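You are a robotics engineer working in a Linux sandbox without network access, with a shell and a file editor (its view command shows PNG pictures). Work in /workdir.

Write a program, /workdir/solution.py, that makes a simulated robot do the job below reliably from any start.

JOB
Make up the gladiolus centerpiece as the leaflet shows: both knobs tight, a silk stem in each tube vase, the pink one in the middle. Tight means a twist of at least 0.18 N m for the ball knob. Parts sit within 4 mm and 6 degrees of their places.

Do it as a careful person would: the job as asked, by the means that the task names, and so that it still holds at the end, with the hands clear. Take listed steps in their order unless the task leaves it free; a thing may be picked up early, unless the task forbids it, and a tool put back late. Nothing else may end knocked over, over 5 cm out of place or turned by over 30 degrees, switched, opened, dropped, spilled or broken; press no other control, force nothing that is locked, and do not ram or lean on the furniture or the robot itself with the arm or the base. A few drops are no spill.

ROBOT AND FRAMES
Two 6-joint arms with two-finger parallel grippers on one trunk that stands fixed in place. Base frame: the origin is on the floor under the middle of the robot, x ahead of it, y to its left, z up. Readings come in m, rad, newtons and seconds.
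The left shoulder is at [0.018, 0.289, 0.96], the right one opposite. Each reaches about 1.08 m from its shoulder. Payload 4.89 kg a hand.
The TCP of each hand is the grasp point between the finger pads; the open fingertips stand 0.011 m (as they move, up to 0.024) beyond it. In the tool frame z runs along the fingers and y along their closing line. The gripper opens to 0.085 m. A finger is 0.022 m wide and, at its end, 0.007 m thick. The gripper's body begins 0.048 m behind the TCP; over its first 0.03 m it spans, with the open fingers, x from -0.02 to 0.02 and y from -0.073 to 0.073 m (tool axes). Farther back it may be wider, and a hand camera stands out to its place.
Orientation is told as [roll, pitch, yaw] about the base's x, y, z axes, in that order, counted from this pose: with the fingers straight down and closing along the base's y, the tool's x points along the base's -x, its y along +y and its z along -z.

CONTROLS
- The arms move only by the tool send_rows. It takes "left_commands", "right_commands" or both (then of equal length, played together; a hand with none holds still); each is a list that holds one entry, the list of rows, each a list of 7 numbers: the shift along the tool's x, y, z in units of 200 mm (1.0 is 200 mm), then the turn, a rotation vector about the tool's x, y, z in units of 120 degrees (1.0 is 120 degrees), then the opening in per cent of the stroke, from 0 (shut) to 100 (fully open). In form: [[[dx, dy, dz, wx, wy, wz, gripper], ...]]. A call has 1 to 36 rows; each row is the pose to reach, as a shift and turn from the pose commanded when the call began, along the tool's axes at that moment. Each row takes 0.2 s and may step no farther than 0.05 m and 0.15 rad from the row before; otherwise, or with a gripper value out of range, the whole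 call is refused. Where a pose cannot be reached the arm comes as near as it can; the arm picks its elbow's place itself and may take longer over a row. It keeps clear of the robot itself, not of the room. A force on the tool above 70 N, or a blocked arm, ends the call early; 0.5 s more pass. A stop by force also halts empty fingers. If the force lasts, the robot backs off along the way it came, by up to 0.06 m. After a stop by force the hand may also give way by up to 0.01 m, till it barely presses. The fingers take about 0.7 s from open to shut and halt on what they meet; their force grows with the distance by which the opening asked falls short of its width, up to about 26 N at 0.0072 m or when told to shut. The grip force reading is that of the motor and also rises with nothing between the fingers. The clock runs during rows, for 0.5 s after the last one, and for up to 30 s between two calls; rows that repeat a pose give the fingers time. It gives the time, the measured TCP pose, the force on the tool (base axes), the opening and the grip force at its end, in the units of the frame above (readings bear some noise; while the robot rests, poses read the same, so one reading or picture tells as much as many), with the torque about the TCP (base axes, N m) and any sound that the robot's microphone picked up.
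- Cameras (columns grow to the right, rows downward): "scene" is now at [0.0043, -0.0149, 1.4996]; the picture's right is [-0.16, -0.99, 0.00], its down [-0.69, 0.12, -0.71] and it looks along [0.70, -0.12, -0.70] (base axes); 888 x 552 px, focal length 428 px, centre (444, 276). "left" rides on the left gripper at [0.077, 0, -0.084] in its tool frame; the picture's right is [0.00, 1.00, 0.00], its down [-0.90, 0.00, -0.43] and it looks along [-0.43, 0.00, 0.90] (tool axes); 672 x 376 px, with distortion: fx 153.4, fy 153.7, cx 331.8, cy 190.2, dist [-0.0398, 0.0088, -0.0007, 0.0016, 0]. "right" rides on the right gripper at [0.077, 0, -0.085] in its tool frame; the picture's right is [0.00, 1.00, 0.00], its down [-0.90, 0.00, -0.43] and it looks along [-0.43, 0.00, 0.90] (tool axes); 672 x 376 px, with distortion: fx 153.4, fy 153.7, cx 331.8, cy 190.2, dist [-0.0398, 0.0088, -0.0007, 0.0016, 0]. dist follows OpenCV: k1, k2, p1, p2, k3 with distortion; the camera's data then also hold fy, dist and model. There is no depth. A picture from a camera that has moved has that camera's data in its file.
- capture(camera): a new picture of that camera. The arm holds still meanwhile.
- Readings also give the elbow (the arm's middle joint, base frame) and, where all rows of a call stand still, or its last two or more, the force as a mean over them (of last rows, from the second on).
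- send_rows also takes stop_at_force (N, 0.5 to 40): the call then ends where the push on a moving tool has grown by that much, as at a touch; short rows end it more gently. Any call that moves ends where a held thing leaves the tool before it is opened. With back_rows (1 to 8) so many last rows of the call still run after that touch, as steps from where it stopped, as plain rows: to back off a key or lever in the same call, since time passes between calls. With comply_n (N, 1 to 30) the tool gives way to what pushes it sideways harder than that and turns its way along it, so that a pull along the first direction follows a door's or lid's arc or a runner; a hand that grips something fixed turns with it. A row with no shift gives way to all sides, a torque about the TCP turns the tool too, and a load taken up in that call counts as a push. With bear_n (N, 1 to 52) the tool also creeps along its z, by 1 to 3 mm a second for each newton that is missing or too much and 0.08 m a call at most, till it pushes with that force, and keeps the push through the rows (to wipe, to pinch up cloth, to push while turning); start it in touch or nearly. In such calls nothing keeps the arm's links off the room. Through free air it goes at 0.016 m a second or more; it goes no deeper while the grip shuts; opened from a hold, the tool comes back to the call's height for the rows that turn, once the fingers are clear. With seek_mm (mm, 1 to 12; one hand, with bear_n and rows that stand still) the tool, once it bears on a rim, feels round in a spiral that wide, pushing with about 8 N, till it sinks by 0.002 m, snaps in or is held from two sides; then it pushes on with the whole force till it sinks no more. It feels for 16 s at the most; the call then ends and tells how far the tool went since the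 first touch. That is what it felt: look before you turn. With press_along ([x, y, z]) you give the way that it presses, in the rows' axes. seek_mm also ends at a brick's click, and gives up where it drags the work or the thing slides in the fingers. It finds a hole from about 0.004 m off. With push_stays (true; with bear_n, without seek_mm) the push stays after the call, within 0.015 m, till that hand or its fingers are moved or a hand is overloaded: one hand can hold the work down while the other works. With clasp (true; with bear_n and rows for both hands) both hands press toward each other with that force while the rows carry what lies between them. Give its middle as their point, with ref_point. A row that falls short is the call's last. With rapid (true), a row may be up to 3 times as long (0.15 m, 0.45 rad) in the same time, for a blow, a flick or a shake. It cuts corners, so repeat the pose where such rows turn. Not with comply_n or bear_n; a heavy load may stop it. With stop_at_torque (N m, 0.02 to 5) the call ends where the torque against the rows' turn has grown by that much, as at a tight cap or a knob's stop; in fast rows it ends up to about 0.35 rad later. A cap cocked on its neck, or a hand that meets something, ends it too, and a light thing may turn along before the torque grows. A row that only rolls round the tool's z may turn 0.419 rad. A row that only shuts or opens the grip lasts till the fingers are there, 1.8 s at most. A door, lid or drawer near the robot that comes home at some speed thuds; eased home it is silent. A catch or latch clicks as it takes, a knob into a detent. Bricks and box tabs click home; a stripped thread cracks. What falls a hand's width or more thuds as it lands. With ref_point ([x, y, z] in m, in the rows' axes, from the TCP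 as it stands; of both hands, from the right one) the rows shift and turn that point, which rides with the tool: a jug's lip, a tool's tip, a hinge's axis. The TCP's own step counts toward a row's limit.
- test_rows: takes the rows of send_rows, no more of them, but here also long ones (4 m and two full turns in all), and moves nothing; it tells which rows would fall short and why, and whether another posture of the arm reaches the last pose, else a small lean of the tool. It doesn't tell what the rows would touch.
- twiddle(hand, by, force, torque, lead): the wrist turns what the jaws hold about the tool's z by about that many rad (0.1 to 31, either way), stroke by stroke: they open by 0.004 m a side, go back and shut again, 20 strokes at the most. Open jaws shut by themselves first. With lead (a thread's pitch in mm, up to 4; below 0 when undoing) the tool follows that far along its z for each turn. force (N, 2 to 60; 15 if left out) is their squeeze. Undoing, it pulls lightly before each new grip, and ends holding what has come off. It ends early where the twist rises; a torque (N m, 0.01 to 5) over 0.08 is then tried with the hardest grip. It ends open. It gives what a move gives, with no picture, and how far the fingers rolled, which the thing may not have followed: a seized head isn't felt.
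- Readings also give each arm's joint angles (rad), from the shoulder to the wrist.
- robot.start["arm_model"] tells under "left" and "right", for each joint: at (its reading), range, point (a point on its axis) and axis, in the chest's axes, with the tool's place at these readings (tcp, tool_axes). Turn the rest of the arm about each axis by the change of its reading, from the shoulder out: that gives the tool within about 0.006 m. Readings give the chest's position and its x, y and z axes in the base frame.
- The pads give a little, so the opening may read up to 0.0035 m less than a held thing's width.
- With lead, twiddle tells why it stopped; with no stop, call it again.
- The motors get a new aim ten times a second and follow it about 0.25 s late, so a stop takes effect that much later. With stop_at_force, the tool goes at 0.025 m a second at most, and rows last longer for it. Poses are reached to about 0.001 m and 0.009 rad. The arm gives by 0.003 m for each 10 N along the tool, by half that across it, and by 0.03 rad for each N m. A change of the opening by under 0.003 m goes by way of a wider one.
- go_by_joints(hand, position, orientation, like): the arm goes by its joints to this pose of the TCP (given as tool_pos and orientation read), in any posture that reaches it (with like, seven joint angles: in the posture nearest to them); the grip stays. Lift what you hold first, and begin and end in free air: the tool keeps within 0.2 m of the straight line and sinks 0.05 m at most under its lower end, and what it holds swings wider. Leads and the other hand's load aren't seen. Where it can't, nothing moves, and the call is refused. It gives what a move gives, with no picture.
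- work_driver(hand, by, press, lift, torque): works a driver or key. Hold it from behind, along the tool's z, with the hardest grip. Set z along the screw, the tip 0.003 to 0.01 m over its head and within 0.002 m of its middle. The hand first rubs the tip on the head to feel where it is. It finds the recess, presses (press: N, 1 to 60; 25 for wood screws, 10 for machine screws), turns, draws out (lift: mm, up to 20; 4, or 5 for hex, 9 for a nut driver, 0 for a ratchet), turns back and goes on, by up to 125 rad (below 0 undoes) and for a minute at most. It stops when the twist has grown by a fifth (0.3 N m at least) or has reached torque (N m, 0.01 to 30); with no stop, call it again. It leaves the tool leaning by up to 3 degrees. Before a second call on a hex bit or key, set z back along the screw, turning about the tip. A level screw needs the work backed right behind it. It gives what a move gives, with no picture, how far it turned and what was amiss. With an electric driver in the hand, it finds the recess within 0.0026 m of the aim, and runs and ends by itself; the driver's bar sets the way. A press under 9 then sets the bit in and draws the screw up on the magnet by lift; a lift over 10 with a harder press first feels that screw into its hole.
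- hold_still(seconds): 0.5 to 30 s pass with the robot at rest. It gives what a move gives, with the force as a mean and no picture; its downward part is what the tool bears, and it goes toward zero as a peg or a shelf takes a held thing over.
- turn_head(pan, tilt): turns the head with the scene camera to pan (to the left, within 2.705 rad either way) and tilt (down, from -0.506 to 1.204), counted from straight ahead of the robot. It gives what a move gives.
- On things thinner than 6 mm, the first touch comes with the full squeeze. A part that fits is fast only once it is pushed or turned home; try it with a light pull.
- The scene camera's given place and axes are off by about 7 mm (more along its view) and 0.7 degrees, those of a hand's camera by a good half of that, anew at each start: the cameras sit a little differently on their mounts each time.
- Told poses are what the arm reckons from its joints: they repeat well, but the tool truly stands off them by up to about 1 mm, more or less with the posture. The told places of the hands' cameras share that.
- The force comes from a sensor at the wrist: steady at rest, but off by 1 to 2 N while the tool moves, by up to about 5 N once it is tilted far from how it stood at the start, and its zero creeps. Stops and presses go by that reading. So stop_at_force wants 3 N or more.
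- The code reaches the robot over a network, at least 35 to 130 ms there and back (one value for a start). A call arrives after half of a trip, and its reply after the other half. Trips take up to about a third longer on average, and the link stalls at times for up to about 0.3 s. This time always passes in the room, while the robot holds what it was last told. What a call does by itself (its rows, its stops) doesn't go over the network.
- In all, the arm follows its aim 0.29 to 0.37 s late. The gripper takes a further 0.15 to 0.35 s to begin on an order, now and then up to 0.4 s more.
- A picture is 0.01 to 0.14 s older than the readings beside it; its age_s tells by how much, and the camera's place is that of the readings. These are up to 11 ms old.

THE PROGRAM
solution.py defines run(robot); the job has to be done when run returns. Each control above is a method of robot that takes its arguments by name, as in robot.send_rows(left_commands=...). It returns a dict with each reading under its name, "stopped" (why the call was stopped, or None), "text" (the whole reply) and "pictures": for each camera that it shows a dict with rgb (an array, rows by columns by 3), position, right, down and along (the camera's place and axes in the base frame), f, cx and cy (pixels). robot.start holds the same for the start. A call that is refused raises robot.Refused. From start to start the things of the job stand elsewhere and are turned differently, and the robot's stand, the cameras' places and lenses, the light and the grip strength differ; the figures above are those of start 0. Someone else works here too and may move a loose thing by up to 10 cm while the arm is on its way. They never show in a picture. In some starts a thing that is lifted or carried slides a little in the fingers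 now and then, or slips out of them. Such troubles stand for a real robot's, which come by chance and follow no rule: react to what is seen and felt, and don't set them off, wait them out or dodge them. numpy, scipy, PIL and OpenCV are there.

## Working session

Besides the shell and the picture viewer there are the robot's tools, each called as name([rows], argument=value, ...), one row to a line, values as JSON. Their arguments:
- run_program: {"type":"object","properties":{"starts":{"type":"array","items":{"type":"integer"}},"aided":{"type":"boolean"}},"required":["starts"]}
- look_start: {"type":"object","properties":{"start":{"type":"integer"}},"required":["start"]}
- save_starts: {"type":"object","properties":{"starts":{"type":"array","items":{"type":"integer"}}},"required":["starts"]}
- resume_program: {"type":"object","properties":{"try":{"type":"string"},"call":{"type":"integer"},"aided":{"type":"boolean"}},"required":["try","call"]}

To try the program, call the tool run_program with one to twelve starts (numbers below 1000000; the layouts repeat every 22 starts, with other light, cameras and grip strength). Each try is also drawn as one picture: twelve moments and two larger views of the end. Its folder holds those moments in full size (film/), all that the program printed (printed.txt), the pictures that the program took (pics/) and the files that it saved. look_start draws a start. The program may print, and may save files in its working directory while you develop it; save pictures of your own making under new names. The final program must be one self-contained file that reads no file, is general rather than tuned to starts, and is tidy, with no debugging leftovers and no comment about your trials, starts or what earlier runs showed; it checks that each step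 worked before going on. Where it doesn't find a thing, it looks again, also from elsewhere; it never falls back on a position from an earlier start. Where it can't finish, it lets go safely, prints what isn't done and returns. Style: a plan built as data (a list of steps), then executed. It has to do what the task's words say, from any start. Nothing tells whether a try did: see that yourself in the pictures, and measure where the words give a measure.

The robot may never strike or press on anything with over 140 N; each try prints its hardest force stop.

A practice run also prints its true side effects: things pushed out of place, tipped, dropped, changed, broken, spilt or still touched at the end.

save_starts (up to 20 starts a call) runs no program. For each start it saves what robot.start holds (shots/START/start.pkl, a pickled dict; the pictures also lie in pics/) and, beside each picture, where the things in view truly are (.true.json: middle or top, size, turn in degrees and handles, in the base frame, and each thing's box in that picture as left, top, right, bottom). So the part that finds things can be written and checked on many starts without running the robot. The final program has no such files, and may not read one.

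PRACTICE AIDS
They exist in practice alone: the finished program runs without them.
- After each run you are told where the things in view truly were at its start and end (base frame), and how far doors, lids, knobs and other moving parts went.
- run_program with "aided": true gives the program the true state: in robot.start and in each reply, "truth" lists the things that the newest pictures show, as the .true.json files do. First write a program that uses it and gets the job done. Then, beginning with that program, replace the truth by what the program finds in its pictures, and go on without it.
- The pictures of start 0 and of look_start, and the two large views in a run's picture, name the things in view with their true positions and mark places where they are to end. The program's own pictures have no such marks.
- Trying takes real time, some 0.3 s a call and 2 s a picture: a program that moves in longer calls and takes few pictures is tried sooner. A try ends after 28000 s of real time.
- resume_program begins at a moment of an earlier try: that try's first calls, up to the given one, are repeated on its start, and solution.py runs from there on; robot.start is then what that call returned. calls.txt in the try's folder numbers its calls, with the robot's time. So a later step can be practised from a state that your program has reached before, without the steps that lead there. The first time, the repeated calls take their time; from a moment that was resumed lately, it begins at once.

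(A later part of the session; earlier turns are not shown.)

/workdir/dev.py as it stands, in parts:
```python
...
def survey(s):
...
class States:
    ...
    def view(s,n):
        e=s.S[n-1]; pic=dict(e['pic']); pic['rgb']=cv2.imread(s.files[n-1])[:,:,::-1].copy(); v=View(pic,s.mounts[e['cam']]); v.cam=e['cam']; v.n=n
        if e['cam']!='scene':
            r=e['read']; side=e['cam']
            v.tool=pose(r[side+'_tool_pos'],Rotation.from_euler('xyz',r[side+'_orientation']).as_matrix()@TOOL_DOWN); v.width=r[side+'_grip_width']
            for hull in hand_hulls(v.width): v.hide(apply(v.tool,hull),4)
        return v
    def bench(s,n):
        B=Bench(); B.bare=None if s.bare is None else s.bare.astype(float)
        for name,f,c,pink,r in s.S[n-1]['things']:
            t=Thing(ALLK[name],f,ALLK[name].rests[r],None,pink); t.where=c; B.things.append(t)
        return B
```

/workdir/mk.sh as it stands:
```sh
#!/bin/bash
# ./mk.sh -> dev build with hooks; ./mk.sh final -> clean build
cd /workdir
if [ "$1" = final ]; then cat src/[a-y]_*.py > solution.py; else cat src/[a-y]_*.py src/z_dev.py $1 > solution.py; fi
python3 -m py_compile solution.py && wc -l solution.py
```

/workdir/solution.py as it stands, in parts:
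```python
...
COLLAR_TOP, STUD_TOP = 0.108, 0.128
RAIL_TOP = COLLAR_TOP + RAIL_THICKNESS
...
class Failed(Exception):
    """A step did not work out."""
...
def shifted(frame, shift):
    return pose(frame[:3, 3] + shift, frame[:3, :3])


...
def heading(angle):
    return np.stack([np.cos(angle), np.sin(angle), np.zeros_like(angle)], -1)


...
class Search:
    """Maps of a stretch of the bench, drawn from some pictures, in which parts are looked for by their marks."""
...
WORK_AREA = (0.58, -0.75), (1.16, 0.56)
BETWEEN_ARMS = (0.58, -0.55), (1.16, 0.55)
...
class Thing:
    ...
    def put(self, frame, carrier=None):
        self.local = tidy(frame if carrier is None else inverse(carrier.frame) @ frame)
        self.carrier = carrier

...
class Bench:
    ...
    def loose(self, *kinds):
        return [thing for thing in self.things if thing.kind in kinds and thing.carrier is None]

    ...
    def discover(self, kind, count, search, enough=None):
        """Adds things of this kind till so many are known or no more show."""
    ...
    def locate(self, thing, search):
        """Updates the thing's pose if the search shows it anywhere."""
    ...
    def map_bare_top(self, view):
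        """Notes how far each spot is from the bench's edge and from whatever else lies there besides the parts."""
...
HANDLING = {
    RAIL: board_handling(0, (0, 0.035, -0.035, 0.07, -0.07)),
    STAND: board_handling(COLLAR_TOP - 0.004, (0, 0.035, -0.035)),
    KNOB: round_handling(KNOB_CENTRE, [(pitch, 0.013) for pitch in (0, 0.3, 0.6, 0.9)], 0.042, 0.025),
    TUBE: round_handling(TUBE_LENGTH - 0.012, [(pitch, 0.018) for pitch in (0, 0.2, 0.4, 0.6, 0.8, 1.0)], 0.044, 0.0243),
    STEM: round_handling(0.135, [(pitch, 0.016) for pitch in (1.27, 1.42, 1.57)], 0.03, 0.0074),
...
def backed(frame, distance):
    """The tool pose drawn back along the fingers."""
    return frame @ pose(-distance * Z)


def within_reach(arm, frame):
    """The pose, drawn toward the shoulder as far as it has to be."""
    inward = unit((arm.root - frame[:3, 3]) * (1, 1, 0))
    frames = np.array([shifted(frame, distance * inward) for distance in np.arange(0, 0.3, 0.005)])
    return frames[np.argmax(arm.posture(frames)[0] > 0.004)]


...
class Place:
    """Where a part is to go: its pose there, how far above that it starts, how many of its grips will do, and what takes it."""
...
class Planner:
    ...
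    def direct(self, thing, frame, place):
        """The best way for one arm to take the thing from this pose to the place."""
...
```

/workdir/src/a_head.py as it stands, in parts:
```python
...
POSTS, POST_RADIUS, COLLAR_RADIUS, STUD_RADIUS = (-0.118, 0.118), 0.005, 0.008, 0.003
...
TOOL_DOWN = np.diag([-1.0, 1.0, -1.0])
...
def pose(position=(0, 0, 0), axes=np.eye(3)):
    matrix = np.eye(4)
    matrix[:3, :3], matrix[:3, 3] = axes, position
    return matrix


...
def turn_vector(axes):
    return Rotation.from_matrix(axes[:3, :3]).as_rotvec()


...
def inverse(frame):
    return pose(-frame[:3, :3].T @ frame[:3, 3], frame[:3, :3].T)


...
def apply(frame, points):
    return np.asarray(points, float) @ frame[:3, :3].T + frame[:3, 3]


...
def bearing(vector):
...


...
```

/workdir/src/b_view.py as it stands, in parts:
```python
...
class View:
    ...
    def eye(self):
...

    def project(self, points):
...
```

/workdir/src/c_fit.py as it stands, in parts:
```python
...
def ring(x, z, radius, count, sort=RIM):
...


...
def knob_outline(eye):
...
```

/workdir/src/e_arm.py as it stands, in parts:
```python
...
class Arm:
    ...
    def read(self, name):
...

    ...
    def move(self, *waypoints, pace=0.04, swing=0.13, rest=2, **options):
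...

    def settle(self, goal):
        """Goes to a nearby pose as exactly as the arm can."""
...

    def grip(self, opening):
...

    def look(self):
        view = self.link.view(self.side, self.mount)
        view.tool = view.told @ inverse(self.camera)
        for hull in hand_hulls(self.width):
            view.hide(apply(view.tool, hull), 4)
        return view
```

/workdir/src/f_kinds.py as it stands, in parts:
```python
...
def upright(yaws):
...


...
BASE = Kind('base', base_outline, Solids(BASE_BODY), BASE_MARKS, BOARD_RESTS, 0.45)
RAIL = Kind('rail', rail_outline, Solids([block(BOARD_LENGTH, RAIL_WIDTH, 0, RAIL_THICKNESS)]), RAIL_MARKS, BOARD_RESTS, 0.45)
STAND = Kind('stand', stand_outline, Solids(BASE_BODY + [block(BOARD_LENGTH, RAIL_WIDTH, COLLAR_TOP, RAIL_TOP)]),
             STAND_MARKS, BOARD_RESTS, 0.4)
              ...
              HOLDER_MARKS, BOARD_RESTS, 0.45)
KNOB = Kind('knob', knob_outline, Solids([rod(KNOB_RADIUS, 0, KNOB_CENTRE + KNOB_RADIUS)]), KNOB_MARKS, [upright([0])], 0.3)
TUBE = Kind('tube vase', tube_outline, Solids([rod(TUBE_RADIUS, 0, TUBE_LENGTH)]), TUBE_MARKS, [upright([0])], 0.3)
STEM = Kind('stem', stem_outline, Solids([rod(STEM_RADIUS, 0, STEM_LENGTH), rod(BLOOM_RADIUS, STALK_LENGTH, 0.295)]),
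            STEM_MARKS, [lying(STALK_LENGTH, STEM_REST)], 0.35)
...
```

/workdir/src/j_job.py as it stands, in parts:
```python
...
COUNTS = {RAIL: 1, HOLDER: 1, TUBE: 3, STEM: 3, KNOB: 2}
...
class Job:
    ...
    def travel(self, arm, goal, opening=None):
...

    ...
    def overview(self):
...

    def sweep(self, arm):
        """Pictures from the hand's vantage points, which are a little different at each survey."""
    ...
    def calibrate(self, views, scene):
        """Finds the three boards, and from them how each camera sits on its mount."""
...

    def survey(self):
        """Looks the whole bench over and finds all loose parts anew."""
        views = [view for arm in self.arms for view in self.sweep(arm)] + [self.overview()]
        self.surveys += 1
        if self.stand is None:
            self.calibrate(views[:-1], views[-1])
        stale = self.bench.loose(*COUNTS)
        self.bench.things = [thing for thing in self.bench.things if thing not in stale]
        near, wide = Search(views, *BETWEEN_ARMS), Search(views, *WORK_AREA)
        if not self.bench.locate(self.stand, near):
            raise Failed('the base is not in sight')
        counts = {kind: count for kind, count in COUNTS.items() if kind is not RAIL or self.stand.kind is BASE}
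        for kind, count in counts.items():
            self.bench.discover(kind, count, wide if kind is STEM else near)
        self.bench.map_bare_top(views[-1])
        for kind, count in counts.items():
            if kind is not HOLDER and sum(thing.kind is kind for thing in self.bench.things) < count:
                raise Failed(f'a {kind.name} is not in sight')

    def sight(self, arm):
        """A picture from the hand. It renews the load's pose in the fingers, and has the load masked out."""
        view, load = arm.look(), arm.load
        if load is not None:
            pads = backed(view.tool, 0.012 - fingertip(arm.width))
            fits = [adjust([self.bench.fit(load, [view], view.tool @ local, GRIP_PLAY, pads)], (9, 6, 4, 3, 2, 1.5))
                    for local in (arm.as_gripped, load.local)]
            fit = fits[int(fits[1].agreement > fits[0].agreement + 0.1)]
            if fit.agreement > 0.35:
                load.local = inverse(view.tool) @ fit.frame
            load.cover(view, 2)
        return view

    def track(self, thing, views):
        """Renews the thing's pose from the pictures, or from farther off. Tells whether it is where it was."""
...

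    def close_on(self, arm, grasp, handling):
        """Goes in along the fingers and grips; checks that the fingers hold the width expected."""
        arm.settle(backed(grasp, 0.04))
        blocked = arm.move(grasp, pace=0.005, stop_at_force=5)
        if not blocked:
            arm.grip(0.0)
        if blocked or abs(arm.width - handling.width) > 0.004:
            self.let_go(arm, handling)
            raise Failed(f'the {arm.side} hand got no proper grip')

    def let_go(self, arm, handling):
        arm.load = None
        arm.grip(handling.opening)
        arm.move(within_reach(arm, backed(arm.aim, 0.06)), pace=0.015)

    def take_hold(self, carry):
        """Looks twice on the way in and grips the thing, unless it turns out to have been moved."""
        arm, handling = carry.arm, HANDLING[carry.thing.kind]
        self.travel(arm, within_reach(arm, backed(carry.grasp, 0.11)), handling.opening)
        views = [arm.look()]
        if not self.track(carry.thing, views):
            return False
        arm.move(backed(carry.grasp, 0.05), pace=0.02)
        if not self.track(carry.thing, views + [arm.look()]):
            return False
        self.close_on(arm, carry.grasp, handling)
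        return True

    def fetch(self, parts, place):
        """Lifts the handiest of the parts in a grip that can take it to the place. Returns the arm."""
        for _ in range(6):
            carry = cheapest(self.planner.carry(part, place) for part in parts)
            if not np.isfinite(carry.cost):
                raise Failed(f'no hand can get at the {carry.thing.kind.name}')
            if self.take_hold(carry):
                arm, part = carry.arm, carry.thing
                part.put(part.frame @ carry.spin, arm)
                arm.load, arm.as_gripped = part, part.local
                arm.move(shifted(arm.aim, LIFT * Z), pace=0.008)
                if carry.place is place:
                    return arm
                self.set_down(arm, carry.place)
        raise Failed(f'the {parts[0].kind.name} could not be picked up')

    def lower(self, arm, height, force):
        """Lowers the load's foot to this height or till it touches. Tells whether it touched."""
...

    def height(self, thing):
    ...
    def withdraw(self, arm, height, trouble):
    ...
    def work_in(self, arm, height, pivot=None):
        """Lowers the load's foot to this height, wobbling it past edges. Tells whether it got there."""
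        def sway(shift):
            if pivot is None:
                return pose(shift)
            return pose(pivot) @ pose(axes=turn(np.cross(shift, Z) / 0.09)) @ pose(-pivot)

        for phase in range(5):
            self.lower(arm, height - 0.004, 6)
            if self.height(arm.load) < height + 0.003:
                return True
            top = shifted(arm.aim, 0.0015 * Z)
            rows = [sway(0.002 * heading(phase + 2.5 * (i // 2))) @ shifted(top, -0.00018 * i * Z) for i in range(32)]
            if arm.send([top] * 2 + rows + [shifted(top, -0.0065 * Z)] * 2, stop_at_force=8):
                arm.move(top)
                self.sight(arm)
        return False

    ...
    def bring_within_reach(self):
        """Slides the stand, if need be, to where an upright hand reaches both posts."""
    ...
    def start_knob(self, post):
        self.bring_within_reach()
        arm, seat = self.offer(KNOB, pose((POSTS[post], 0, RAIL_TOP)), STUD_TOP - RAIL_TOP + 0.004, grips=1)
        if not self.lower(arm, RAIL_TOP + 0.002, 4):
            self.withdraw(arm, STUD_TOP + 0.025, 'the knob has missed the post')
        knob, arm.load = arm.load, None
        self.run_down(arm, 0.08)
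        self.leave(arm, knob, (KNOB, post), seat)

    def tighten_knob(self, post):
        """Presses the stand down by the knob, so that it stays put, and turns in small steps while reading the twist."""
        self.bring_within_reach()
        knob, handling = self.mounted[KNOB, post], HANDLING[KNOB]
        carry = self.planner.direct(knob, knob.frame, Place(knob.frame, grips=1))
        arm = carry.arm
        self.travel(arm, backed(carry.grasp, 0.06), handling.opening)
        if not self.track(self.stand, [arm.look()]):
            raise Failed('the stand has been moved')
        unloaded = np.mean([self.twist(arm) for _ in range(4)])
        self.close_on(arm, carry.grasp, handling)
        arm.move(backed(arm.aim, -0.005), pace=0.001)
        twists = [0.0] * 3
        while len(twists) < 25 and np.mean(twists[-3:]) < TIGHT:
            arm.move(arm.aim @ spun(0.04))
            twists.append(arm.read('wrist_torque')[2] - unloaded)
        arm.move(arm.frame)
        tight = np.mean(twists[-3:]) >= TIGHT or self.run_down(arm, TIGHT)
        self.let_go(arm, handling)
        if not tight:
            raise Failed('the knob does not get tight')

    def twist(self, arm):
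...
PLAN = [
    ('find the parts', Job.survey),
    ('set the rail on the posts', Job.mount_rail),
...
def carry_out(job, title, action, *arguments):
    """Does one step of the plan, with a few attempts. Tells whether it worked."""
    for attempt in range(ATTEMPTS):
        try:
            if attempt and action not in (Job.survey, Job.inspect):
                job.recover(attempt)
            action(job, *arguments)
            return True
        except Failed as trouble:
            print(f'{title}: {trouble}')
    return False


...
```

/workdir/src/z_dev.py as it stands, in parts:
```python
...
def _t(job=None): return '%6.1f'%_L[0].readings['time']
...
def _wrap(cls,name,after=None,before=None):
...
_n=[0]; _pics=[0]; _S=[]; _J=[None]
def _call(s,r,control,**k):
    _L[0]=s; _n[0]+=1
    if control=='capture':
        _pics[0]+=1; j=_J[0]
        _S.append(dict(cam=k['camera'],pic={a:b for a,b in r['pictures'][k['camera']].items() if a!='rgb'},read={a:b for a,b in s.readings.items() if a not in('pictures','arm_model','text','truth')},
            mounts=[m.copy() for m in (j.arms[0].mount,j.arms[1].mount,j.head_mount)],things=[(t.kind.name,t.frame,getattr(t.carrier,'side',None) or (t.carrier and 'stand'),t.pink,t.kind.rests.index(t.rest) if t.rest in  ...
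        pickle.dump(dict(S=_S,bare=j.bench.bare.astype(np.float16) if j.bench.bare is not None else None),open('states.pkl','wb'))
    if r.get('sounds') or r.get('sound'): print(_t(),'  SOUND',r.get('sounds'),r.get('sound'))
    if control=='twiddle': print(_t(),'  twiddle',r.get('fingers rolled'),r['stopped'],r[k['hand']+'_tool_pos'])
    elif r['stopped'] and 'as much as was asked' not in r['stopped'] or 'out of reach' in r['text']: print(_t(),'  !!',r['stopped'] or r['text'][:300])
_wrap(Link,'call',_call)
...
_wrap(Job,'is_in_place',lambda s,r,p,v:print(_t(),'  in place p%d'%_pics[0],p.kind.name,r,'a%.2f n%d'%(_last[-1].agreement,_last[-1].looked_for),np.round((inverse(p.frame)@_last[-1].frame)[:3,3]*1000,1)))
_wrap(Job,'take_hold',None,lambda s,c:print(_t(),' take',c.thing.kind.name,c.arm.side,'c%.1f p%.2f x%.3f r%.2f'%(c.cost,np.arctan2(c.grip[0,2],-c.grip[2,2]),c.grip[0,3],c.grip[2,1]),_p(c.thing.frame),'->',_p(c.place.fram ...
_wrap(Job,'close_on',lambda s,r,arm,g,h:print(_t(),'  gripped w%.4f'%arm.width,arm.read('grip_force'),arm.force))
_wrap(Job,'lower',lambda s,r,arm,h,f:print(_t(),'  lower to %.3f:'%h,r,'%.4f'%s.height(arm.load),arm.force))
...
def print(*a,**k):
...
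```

View /workdir/v/a.png

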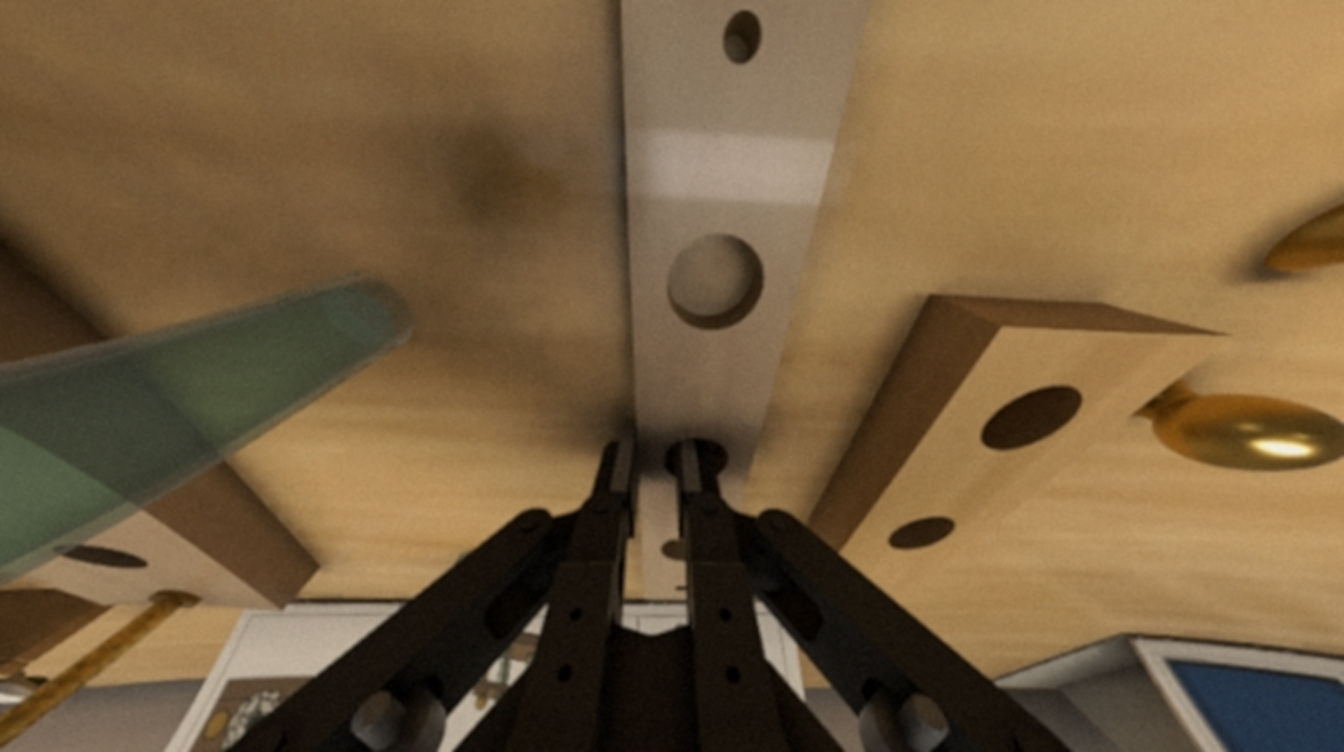

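```bash
cd /workdir && grep -a "lower to 0.122" runs/028_start*/log.txt runs/027_start0/printed.txt | cut -c1-110; grep -a -A1 "STEP tighten" runs/028_start*/log.txt | grep -a confirm | cut -c1-120; cat > t23.py <<'E'
exec(open('dev.py').read())
ims=[]
for run,ns in (('028_start4',(20,21,23,47)),('028_start3',(20,21,23,30))):
    R=States(run); row=[]
    for n in ns:
        v=R.view(n); B=R.bench(n); fits=[]
        v.free[:]=1
        im=cv2.resize(np.clip(v.rgb*1.3,0,255).astype(np.uint8)[:,:,::-1],None,fx=5,fy=5,interpolation=cv2.INTER_CUBIC)
        for t in B.things:
            pts=None
            if t.kind is KNOB: pts=np.vstack([knob_outline(apply(inverse(t.frame),v.eye))[:,:3],ring(0,0,.008,16)[:,:3]])
            if t.kind is STAND: pts=np.vstack([ring(x,z,.003,10)[:,:3] for x in POSTS for z in (.12,.128)])
            if pts is not None:
                for p in v.project(apply(t.frame,pts)): cv2.circle(im,tuple(np.round((p+.5)*5-.5).astype(int)),1,(255,255,0),-1)
        row.append(im[5*165:5*275,5*290:5*375])
    ims.append(np.hstack(row))
cv2.imwrite('v/a.png',np.vstack(ims))
E
python3 t23.py
```

```text
runs/028_start1/log.txt: 145.9   lower to 0.122: True 0.1259 [-0.2  0.7  0.8]
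runs/028_start1/log.txt: 415.1   lower to 0.122: True 0.1265 [0.  0.8 0.3]
runs/028_start2/log.txt: 300.6   lower to 0.122: True 0.1254 [-0.6  0.5 -3. ]
runs/028_start2/log.txt: 554.9   lower to 0.122: True 0.1249 [0.4 0.6 0.5]
runs/028_start3/log.txt: 163.1   lower to 0.122: True 0.1253 [0.2 0.2 1.6]
runs/028_start3/log.txt: 412.0   lower to 0.122: True 0.1257 [0.  0.4 1.3]
runs/028_start4/log.txt: 185.7   lower to 0.122: True 0.1286 [ 0.  -0.2  0.4]
runs/028_start4/log.txt: 372.1   lower to 0.122: True 0.1269 [-0.8 -2.  -2. ]
runs/027_start0/printed.txt: 162.3   lower to 0.122: True 0.1257 [ 0.1 -0.4  0.9]
runs/027_start0/printed.txt: 438.9   lower to 0.122: True 0.1255 [0.3 0.6 0.6]
runs/028_start1/log.txt- 309.6   confirm p24 stand True a0.74 n147 d6.1 (0.7615 -0.1695 0.7399 y-136.8)
runs/028_start1/log.txt- 576.5   confirm p34 stand True a0.75 n153 d3.2 (0.7608 -0.1721 0.7398 y-137.4)
runs/028_start2/log.txt- 472.8   confirm p39 stand True a0.67 n151 d2.4 (0.7794 -0.1681 0.7414 y161.0)
runs/028_start2/log.txt- 723.8   confirm p46 stand True a0.81 n139 d5.3 (0.7766 -0.1635 0.7413 y160.1)
runs/028_start3/log.txt- 335.0   confirm p25 stand True a0.73 n148 d3.5 (0.8066 -0.2441 0.7413 y150.7)
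runs/028_start3/log.txt- 585.2   confirm p32 stand True a0.82 n139 d2.6 (0.8049 -0.2428 0.7412 y150.2)
runs/028_start4/log.txt- 546.6   confirm p49 stand True a0.83 n223 d9.2 (0.7674 -0.0355 0.7402 y-126.2)
```

View /workdir/v/a.png

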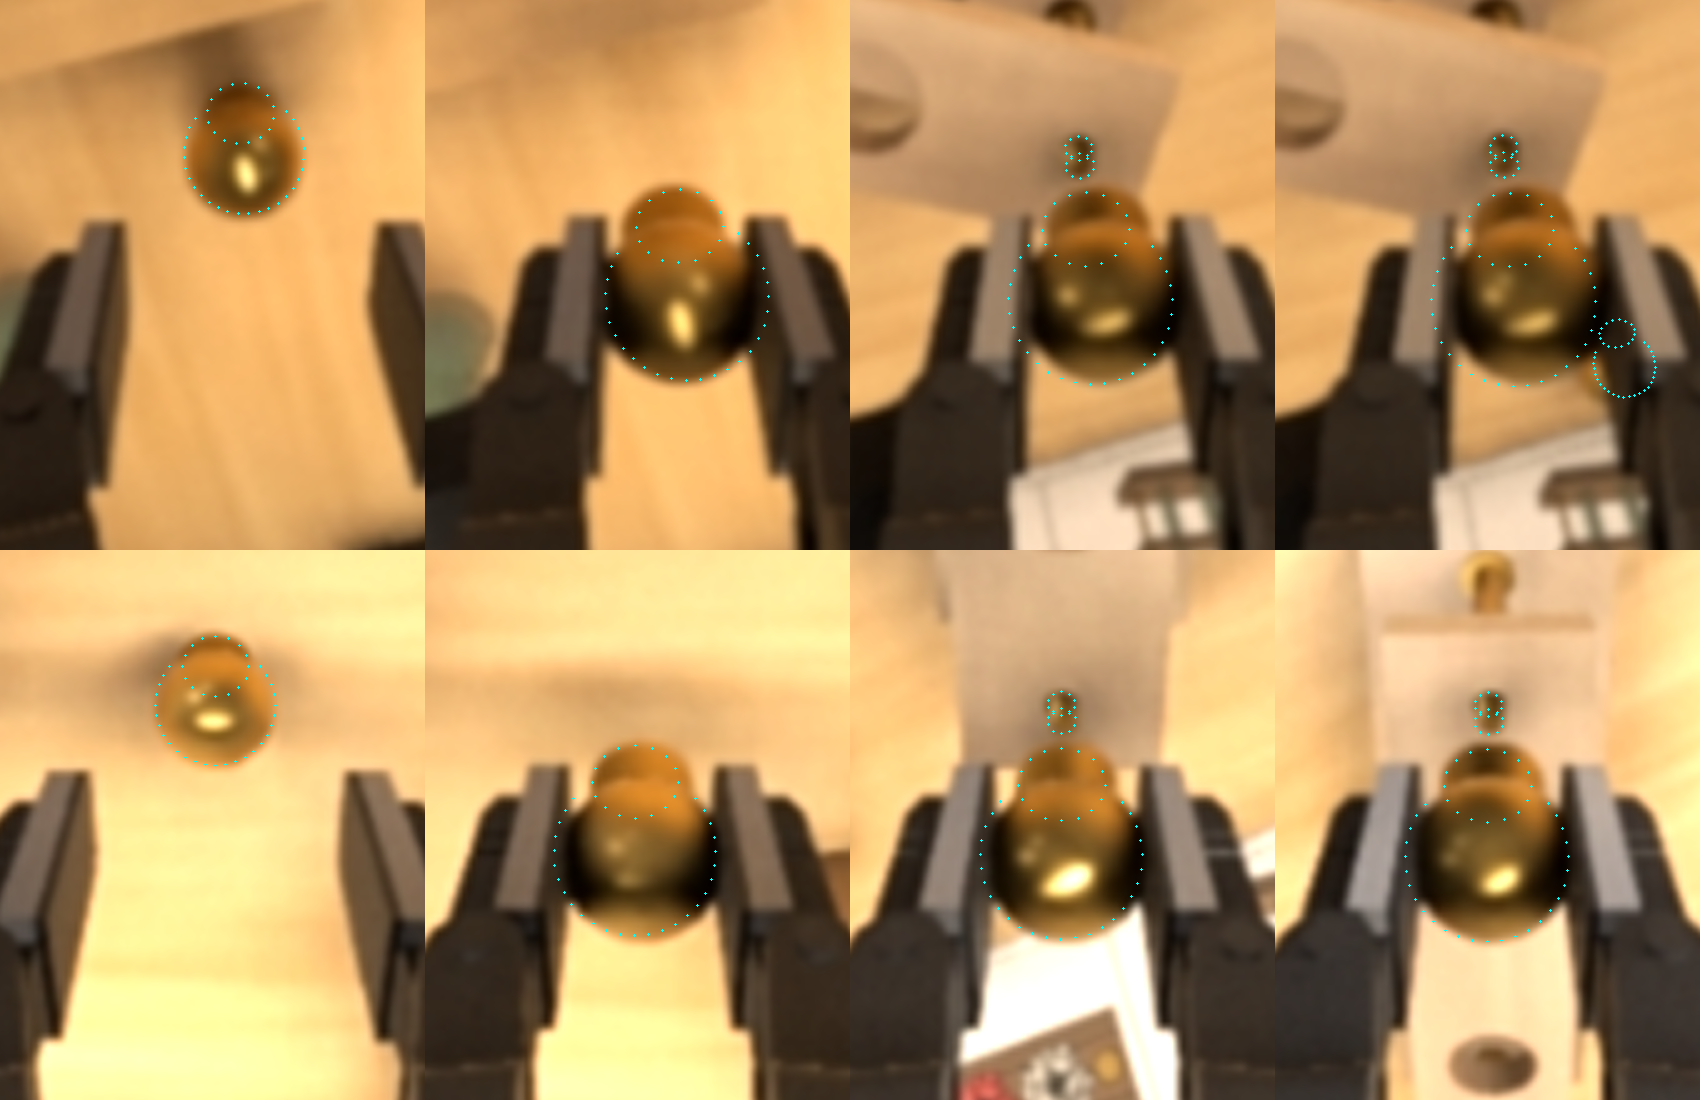

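```bash
cd /workdir && cat > t24.py <<'E'
exec(open('dev.py').read())
np.set_printoptions(suppress=True,linewidth=150)
for run,ns in (('028_start4',(19,20,21,22,23,45,46,47)),('028_start3',(21,22,23))):
    R=States(run)
    for n in ns:
        v=R.view(n); B=R.bench(n); c=inverse(v.tool)@v.told
        k=[t for t in B.things if t.kind is KNOB and t.where]
        print(run,n,'cam',c[:3,3].round(4),turn_vector(c).round(4),'w',v.width,[((inverse(v.tool)@t.frame)[:3,3].round(4),(inverse(v.tool)@t.frame)[:3,2].round(3)) for t in k],R.S[n-1]['pic']['age_s'],v.centre,v.focal)
E
python3 t24.py
```

```text
028_start4 19 cam [ 0.0756 -0.0018 -0.0837] [-0.3502 -0.35    1.5409] w 0.042 [] 0.056 [331.8 190.2] [153.4 153.7]
028_start4 20 cam [ 0.0754 -0.0018 -0.0837] [-0.3504 -0.3511  1.5426] w 0.042 [] 0.037 [331.8 190.2] [153.4 153.7]
028_start4 21 cam [ 0.0755 -0.0019 -0.0835] [-0.3488 -0.3503  1.541 ] w 0.0247 [(array([-0.    , -0.0003,  0.0312]), array([-0.   ,  0.006, -1.   ]))] 0.037 [331.8 190.2] [153.4 153.7]
028_start4 22 cam [ 0.075   0.0015 -0.0837] [-0.3493 -0.3468  1.543 ] w 0.0247 [(array([-0.0006, -0.0002,  0.0305]), array([-0.   ,  0.006, -1.   ]))] 0.047 [331.8 190.2] [153.4 153.7]
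028_start4 23 cam [ 0.0748  0.0015 -0.0837] [-0.349  -0.3467  1.5427] w 0.0247 [(array([-0.0007, -0.0002,  0.0304]), array([-0.   ,  0.006, -1.   ]))] 0.054 [331.8 190.2] [153.4 153.7]
028_start4 45 cam [ 0.0745  0.0015 -0.0836] [-0.3492 -0.3479  1.5436] w 0.0252 [(array([ 0.0001, -0.0003,  0.0303]), array([-0.005,  0.   , -1.   ]))] 0.036 [331.8 190.2] [153.4 153.7]
028_start4 46 cam [ 0.0749  0.0018 -0.0838] [-0.3487 -0.3471  1.5419] w 0.0252 [(array([-0.0003, -0.0003,  0.0298]), array([-0.005,  0.   , -1.   ]))] 0.042 [331.8 190.2] [153.4 153.7]
028_start4 47 cam [ 0.0751  0.0016 -0.0838] [-0.3494 -0.3471  1.5428] w 0.0252 [(array([-0.0003, -0.0003,  0.0298]), array([-0.005,  0.   , -1.   ]))] 0.056 [331.8 190.2] [153.4 153.7]
028_start3 21 cam [ 0.077  -0.0002 -0.0856] [-0.3489 -0.348   1.5417] w 0.0252 [(array([-0.0003, -0.0004,  0.0312]), array([-0.002,  0.   , -1.   ]))] 0.021 [331.8 190.2] [153.4 153.7]
028_start3 22 cam [ 0.077  -0.0002 -0.0853] [-0.3472 -0.3503  1.5421] w 0.0252 [(array([-0.0009, -0.0003,  0.0306]), array([-0.002,  0.   , -1.   ]))] 0.047 [331.8 190.2] [153.4 153.7]
028_start3 23 cam [ 0.0771 -0.0001 -0.0855] [-0.3474 -0.3504  1.5416] w 0.0252 [(array([-0.0007, -0.0003,  0.0308]), array([-0.002,  0.   , -1.   ]))] 0.03 [331.8 190.2] [153.4 153.7]
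```

```bash
cd /workdir && cat > t25.py <<'E'
exec(open('dev.py').read())
np.set_printoptions(suppress=True,linewidth=170)
for run in ('028_start1','028_start2','028_start3','028_start4'):
    R=States(run)
    for side in ('right','left'):
        T=[];C=[];J=[];N=[]
        for n,e in enumerate(R.S,1):
            if e['cam']!=side: continue
            r=e['read']; p=e['pic']
            T.append(pose(r[side+'_tool_pos'],Rotation.from_euler('xyz',r[side+'_orientation']).as_matrix()@TOOL_DOWN))
            C.append(pose(p['position'],Rotation.from_matrix(np.array([p['right'],p['down'],p['along']]).T).as_matrix())); J.append(r[side+'_joint angles']); N.append(n)
        T=np.array(T);C=np.array(C);J=np.array(J)
        loc=np.array([inverse(t)@c for t,c in zip(T,C)])
        A=np.concatenate([np.hstack([t[:3,:3],np.eye(3)]) for t in T]); b=(C-T)[:,:3,3].ravel()
        x=np.linalg.lstsq(A,b,rcond=None)[0]; res=(A@x-b).reshape(-1,3)
        print(run,side,len(T),'std in tool',(loc[:,:3,3].std(0)*1000).round(2),'fit c',(x[:3]*1000).round(1),'b',(x[3:]*1000).round(1),'res',(res.std(0)*1000).round(2),'rot std',(np.array([turn_vector(inverse(loc[0])@l) for l in loc]).std(0)*1000).round(1))
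        if run=='028_start4' and side=='left':
            for n,t,l,j in zip(N,T,loc,J):
                if n<50: print(n,t[:3,3].round(2),'yaw %4.0f'%np.degrees(bearing(-t[:3,0])),(l[:3,3]*1000).round(1),j.round(2))
E
python3 t25.py
```

```text
028_start1 right 64 std in tool [0.31 0.16 0.19] fit c [ 76.7   0.  -84.5] b [-0.1 -0.   0.6] res [0.14 0.17 0.17] rot std [0.9 0.8 0.8]
028_start1 left 11 std in tool [0.76 0.73 0.22] fit c [ 76.9   0.  -84. ] b [ 0.7 -1.5 -0.2] res [0.16 0.13 0.12] rot std [0.9 0.7 0.6]
028_start2 right 68 std in tool [0.35 0.17 0.25] fit c [ 76.8  -0.  -84.5] b [-0.  -0.   0.8] res [0.17 0.17 0.15] rot std [1.  0.9 1.1]
028_start2 left 18 std in tool [1.13 0.95 0.23] fit c [ 76.8   0.1 -84.7] b [-0.2  2.  -0.9] res [0.13 0.16 0.19] rot std [1.  1.1 0.9]
028_start3 right 71 std in tool [0.35 0.17 0.24] fit c [ 76.9   0.  -84.5] b [-0.  -0.   0.8] res [0.17 0.16 0.18] rot std [0.7 0.8 0.6]
028_start3 left 14 std in tool [0.91 0.73 0.24] fit c [ 76.7   0.1 -84.9] b [-0.7  1.9 -1.1] res [0.15 0.15 0.15] rot std [0.8 0.8 0.8]
028_start4 right 31 std in tool [0.16 0.15 0.15] fit c [ 76.8   0.  -84.7] b [-0.1  0.   0.7] res [0.14 0.12 0.14] rot std [0.7 0.9 0.7]
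028_start4 left 47 std in tool [1.27 1.38 0.34] fit c [ 76.8   0.  -84.5] b [ 2.3  0.9 -0.9] res [0.16 0.17 0.14] rot std [0.9 0.7 0.8]
5 [0.74 0.44 1.  ] yaw    0 [ 75.    0.9 -82.9] [-0.26  0.34  0.    1.65  2.27  1.49 -0.24]
6 [0.8  0.25 0.96] yaw   74 [ 75.5  -1.7 -83.6] [0.05 0.68 0.   1.13 1.8  1.57 1.35]
7 [0.76 0.08 0.97] yaw  -17 [ 75.5   1.6 -82.9] [ 0.28  0.54  0.    1.54  2.58  1.56 -0.02]
8 [0.78 0.12 0.96] yaw -109 [ 78.5   1.9 -83.6] [ 0.22  0.73  0.    1.03  1.77  1.58 -1.68]
10 [0.89 0.17 0.87] yaw   -3 [ 74.8   1.  -83.4] [0.14 0.96 0.   0.88 2.   1.59 0.09]
11 [0.9  0.17 0.81] yaw   -3 [ 74.9   1.  -83.2] [0.14 1.04 0.   0.88 2.07 1.59 0.09]
12 [0.91 0.17 0.8 ] yaw   -3 [ 74.5   1.2 -83.4] [0.14 1.07 0.   0.85 2.07 1.58 0.09]
13 [0.81 0.05 0.86] yaw   17 [ 74.2   0.  -83.4] [0.33 0.9  0.   1.04 2.07 1.66 0.62]
14 [ 0.81 -0.05  0.92] yaw   18 [ 74.4   0.  -83.3] [0.44 1.02 0.   0.65 1.78 1.67 0.74]
15 [ 0.8  -0.05  0.93] yaw   18 [ 74.6   0.1 -83.1] [0.44 1.   0.   0.66 1.77 1.67 0.76]
19 [0.79 0.36 0.88] yaw   75 [ 75.6  -1.8 -83.7] [-0.1   0.68  0.    1.33  2.02  1.57  1.21]
20 [0.79 0.36 0.82] yaw   75 [ 75.4  -1.8 -83.7] [-0.1   0.75  0.    1.39  2.14  1.57  1.21]
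21 [0.79 0.36 0.81] yaw   75 [ 75.5  -1.9 -83.5] [-0.1   0.76  0.    1.38  2.14  1.57  1.21]
22 [0.83 0.   0.92] yaw  -21 [ 75.    1.5 -83.7] [ 0.35  1.06  0.    0.52  1.58  1.58 -0.01]
23 [0.83 0.06 0.92] yaw  -21 [ 74.8   1.5 -83.7] [ 0.29  0.97  0.    0.7   1.66  1.58 -0.07]
24 [0.83 0.06 0.96] yaw   10 [ 74.2   0.5 -83.7] [0.28 0.97 0.   0.6  1.57 1.57 0.46]
29 [0.7  0.47 1.  ] yaw   -0 [ 75.    1.1 -83.1] [-0.33  0.26  0.    1.75  2.29  1.48 -0.32]
30 [0.76 0.28 0.96] yaw   75 [ 75.7  -1.9 -83.5] [0.   0.57 0.   1.3  1.87 1.57 1.31]
31 [0.72 0.11 0.97] yaw  -17 [ 75.8   1.2 -82.8] [ 0.24  0.44  0.    1.69  2.63  1.54 -0.05]
32 [0.74 0.15 0.96] yaw -109 [ 78.4   1.6 -83.7] [ 0.19  0.61  0.    1.24  1.85  1.57 -1.71]
38 [0.74 0.39 1.  ] yaw   -0 [ 74.9   1.1 -83.1] [-0.17  0.35  0.    1.64  2.28  1.52 -0.17]
39 [0.8  0.2  0.96] yaw   74 [ 75.3  -2.1 -83.6] [0.11 0.72 0.   1.05 1.77 1.57 1.41]
40 [0.76 0.03 0.97] yaw  -17 [ 75.2   1.4 -82.6] [0.35 0.61 0.   1.43 2.53 1.6  0.04]
41 [0.78 0.07 0.96] yaw -109 [ 78.5   1.8 -83.7] [ 0.28  0.8   0.    0.92  1.72  1.57 -1.62]
43 [0.72 0.28 0.88] yaw  -15 [ 74.7   1.1 -83.4] [ 0.    0.55  0.    1.55  2.11  1.57 -0.26]
44 [0.72 0.28 0.82] yaw  -15 [ 74.7   1.3 -83.5] [ 0.    0.63  0.    1.6   2.23  1.57 -0.26]
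45 [0.72 0.29 0.81] yaw  -15 [ 74.5   1.5 -83.6] [-0.    0.65  0.    1.6   2.26  1.57 -0.26]
46 [0.83 0.01 0.92] yaw  -21 [ 74.9   1.8 -83.8] [ 0.34  1.06  0.    0.53  1.59  1.57 -0.02]
47 [0.83 0.06 0.92] yaw  -20 [ 75.1   1.6 -83.8] [ 0.28  0.97  0.    0.69  1.66  1.57 -0.07]
48 [0.83 0.06 0.95] yaw  -20 [ 75.    1.9 -83.5] [ 0.27  0.96  0.    0.65  1.62  1.56 -0.08]
49 [0.83 0.06 0.95] yaw  -20 [ 75.    1.8 -83.7] [ 0.28  0.96  0.    0.64  1.6   1.57 -0.07]
```

```bash
cd /workdir
cat > sub.py <<'E'
def sub(f,a,b,n=1):
    f='/workdir/src/'+f; s=open(f).read(); assert s.count(a)>=1,(f,a); assert n==0 or s.count(a)==n,(f,a,s.count(a)); open(f,'w').write(s.replace(a,b))
def between(f,a,b,new):
    f='/workdir/src/'+f; s=open(f).read(); i=s.index(a); j=s.index(b,i) if b else len(s); open(f,'w').write(s[:i]+new+s[j:])
E
python3 - <<'E'
from sub import *
sub('e_arm.py',"""        view = self.link.view(self.side, self.mount)
        view.tool = view.told @ inverse(self.camera)
""","""        \"\"\"A picture with the hand masked out. Its place is reckoned from the tool's, so that the two agree.\"\"\"
        view = self.link.view(self.side, self.mount)
        view.tool = pose(self.read('tool_pos'), view.told[:3, :3] @ self.camera[:3, :3].T)
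        view.told = view.tool @ self.camera
""")
sub('f_kinds.py',"KNOB_MARKS, [upright([0])], 0.3)","KNOB_MARKS, [upright([0])], 0.3, 0.45)")
f='j_job.py'
between(f,"    def close_on(","    def let_go(",'''    def approach(self, carry, landmark):
        """Goes to just short of the grasp, looking at the landmark twice on the way. Tells whether it has stayed put."""
        arm = carry.arm
        self.travel(arm, within_reach(arm, backed(carry.grasp, 0.11)), HANDLING[carry.thing.kind].opening)
        views = [arm.look()]
        if not self.track(landmark, views):
            return False
        arm.settle(backed(carry.grasp, 0.04))
        return self.track(landmark, views + [arm.look()])

    def close_on(self, carry):
        """Goes in along the fingers and grips; checks that the fingers hold the width expected."""
        arm, handling = carry.arm, HANDLING[carry.thing.kind]
        blocked = arm.move(carry.grasp, pace=0.005, stop_at_force=5)
        if not blocked:
            arm.grip(0.0)
        if blocked or abs(arm.width - handling.width) > 0.004:
            self.let_go(arm, handling)
            raise Failed(f'the {arm.side} hand got no proper grip')

''')
between(f,"    def take_hold(","    def fetch(","")
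sub(f,"""            if self.take_hold(carry):
                arm, part""","""            if self.approach(carry, carry.thing):
                self.close_on(carry)
                arm, part""")
sub(f,"""            if self.take_hold(carry):
                arm, goal""","""            if self.approach(carry, self.stand):
                self.close_on(carry)
                arm, goal""")
between(f,"        self.bring_within_reach()\n        knob, handling","        arm.move(backed(arm.aim, -0.005)",'''        knob, handling = self.mounted[KNOB, post], HANDLING[KNOB]
        for _ in range(4):
            self.bring_within_reach()
            carry = self.planner.direct(knob, knob.frame, Place(knob.frame, grips=1))
            if self.approach(carry, self.stand):
                break
        else:
            raise Failed('the stand does not stay in place')
        arm = carry.arm
        unloaded = np.mean([self.twist(arm) for _ in range(4)])
        self.close_on(carry)
''')
sub(f,"""        if not self.lower(arm, RAIL_TOP + 0.002, 4):
            self.withdraw(arm, STUD_TOP + 0.025, 'the knob has missed the post')
""","""        over, highest = arm.aim, STUD_TOP
        for offset in [np.zeros(3), *(0.002 * heading(np.arange(6) * 2.1)), np.zeros(3)]:
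            arm.move(shifted(over, offset))
            touched = self.lower(arm, RAIL_TOP + 0.002, 4)
            if touched and self.height(arm.load) < highest - 0.0013:
                break
            highest = max(highest, self.height(arm.load))
            arm.move(shifted(over, offset), pace=0.008)
        else:
            self.withdraw(arm, STUD_TOP + 0.025, 'the knob does not find the stud')
""".replace("np.arange(6) * 2.1","np.arange(6) * np.pi / 3"))
sub(f,"for phase in range(5):","for phase, radius in enumerate((0.002, 0.0013, 0.0028, 0.002, 0.0035)):")
sub(f,"sway(0.002 * heading(","sway(radius * heading(")
between(f,"    def survey(self):","    def sight(",'''    def survey(self):
        """Looks the whole bench over and finds all loose parts anew. Tells whether none is missing."""
        views = [view for arm in self.arms for view in self.sweep(arm)] + [self.overview()]
        self.surveys += 1
        if self.stand is None:
            self.calibrate(views[:-1], views[-1])
        stale = self.bench.loose(*COUNTS)
        self.bench.things = [thing for thing in self.bench.things if thing not in stale]
        near, wide = Search(views, *BETWEEN_ARMS), Search(views, *WORK_AREA)
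        if not self.bench.locate(self.stand, near):
            raise Failed('the base is not in sight')
        counts = {kind: count for kind, count in COUNTS.items() if kind is not RAIL or self.stand.kind is BASE}
        for kind, count in counts.items():
            self.bench.discover(kind, count, wide if kind is STEM else near)
        self.bench.map_bare_top(views[-1])
        return all(sum(thing.kind is kind for thing in self.bench.things) == count for kind, count in counts.items())

    def find_parts(self):
        if not self.survey():
            self.survey()

''')
sub(f,"('find the parts', Job.survey)","('find the parts', Job.find_parts)")
sub(f,"not in (Job.survey, Job.inspect)","not in (Job.find_parts, Job.inspect)")
f='z_dev.py'
sub(f,"_wrap(Job,'take_hold',None,lambda s,c:","_wrap(Job,'approach',None,lambda s,c,l:")
sub(f,"_wrap(Job,'close_on',lambda s,r,arm,g,h:print(_t(),'  gripped w%.4f'%arm.width,arm.read('grip_force'),arm.force))",
 "_wrap(Arm,'grip',lambda arm,r,o:o==0 and print(_t(),'  gripped w%.4f'%arm.width,arm.read('grip_force'),arm.force,'call',_n[0]))")
sub(f,"print(_t(),'  !!',r['stopped'] or r['text'][:300])","print(_t(),'  !! call',_n[0],r['stopped'] or r['text'][:300],r.get('left_tool_pos'),r.get('right_tool_pos'))")
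sub(f,"    if r.get('sounds') or r.get('sound'): print(_t(),'  SOUND',r.get('sounds'),r.get('sound'))","    for ln in r['text'].split('\\n'):\n        if 'sound' in ln.lower() or 'heard' in ln: print(_t(),'  SOUND',ln[:150])")
E
python3 - <<'E'
s=open('/workdir/dev.py').read()
s=s.replace("v.width=r[side+'_grip_width']\n","v.width=r[side+'_grip_width']\n            if e.get('camera'): v.tool=pose(v.tool[:3,3],v.told[:3,:3]@e['camera'][side][:3,:3].T); v.told=v.tool@e['camera'][side]\n")
open('/workdir/dev.py','w').write(s)
from sub import *
sub('z_dev.py',"_S.append(dict(cam=k['camera'],","_S.append(dict(cam=k['camera'],call=_n[0],camera={a.side:a.camera for a in j.arms},")
E
./mk.sh && python3 -m pyflakes solution.py 2>&1 | head
```

```text
1648 solution.py
python3.13: No module named pyflakes
```

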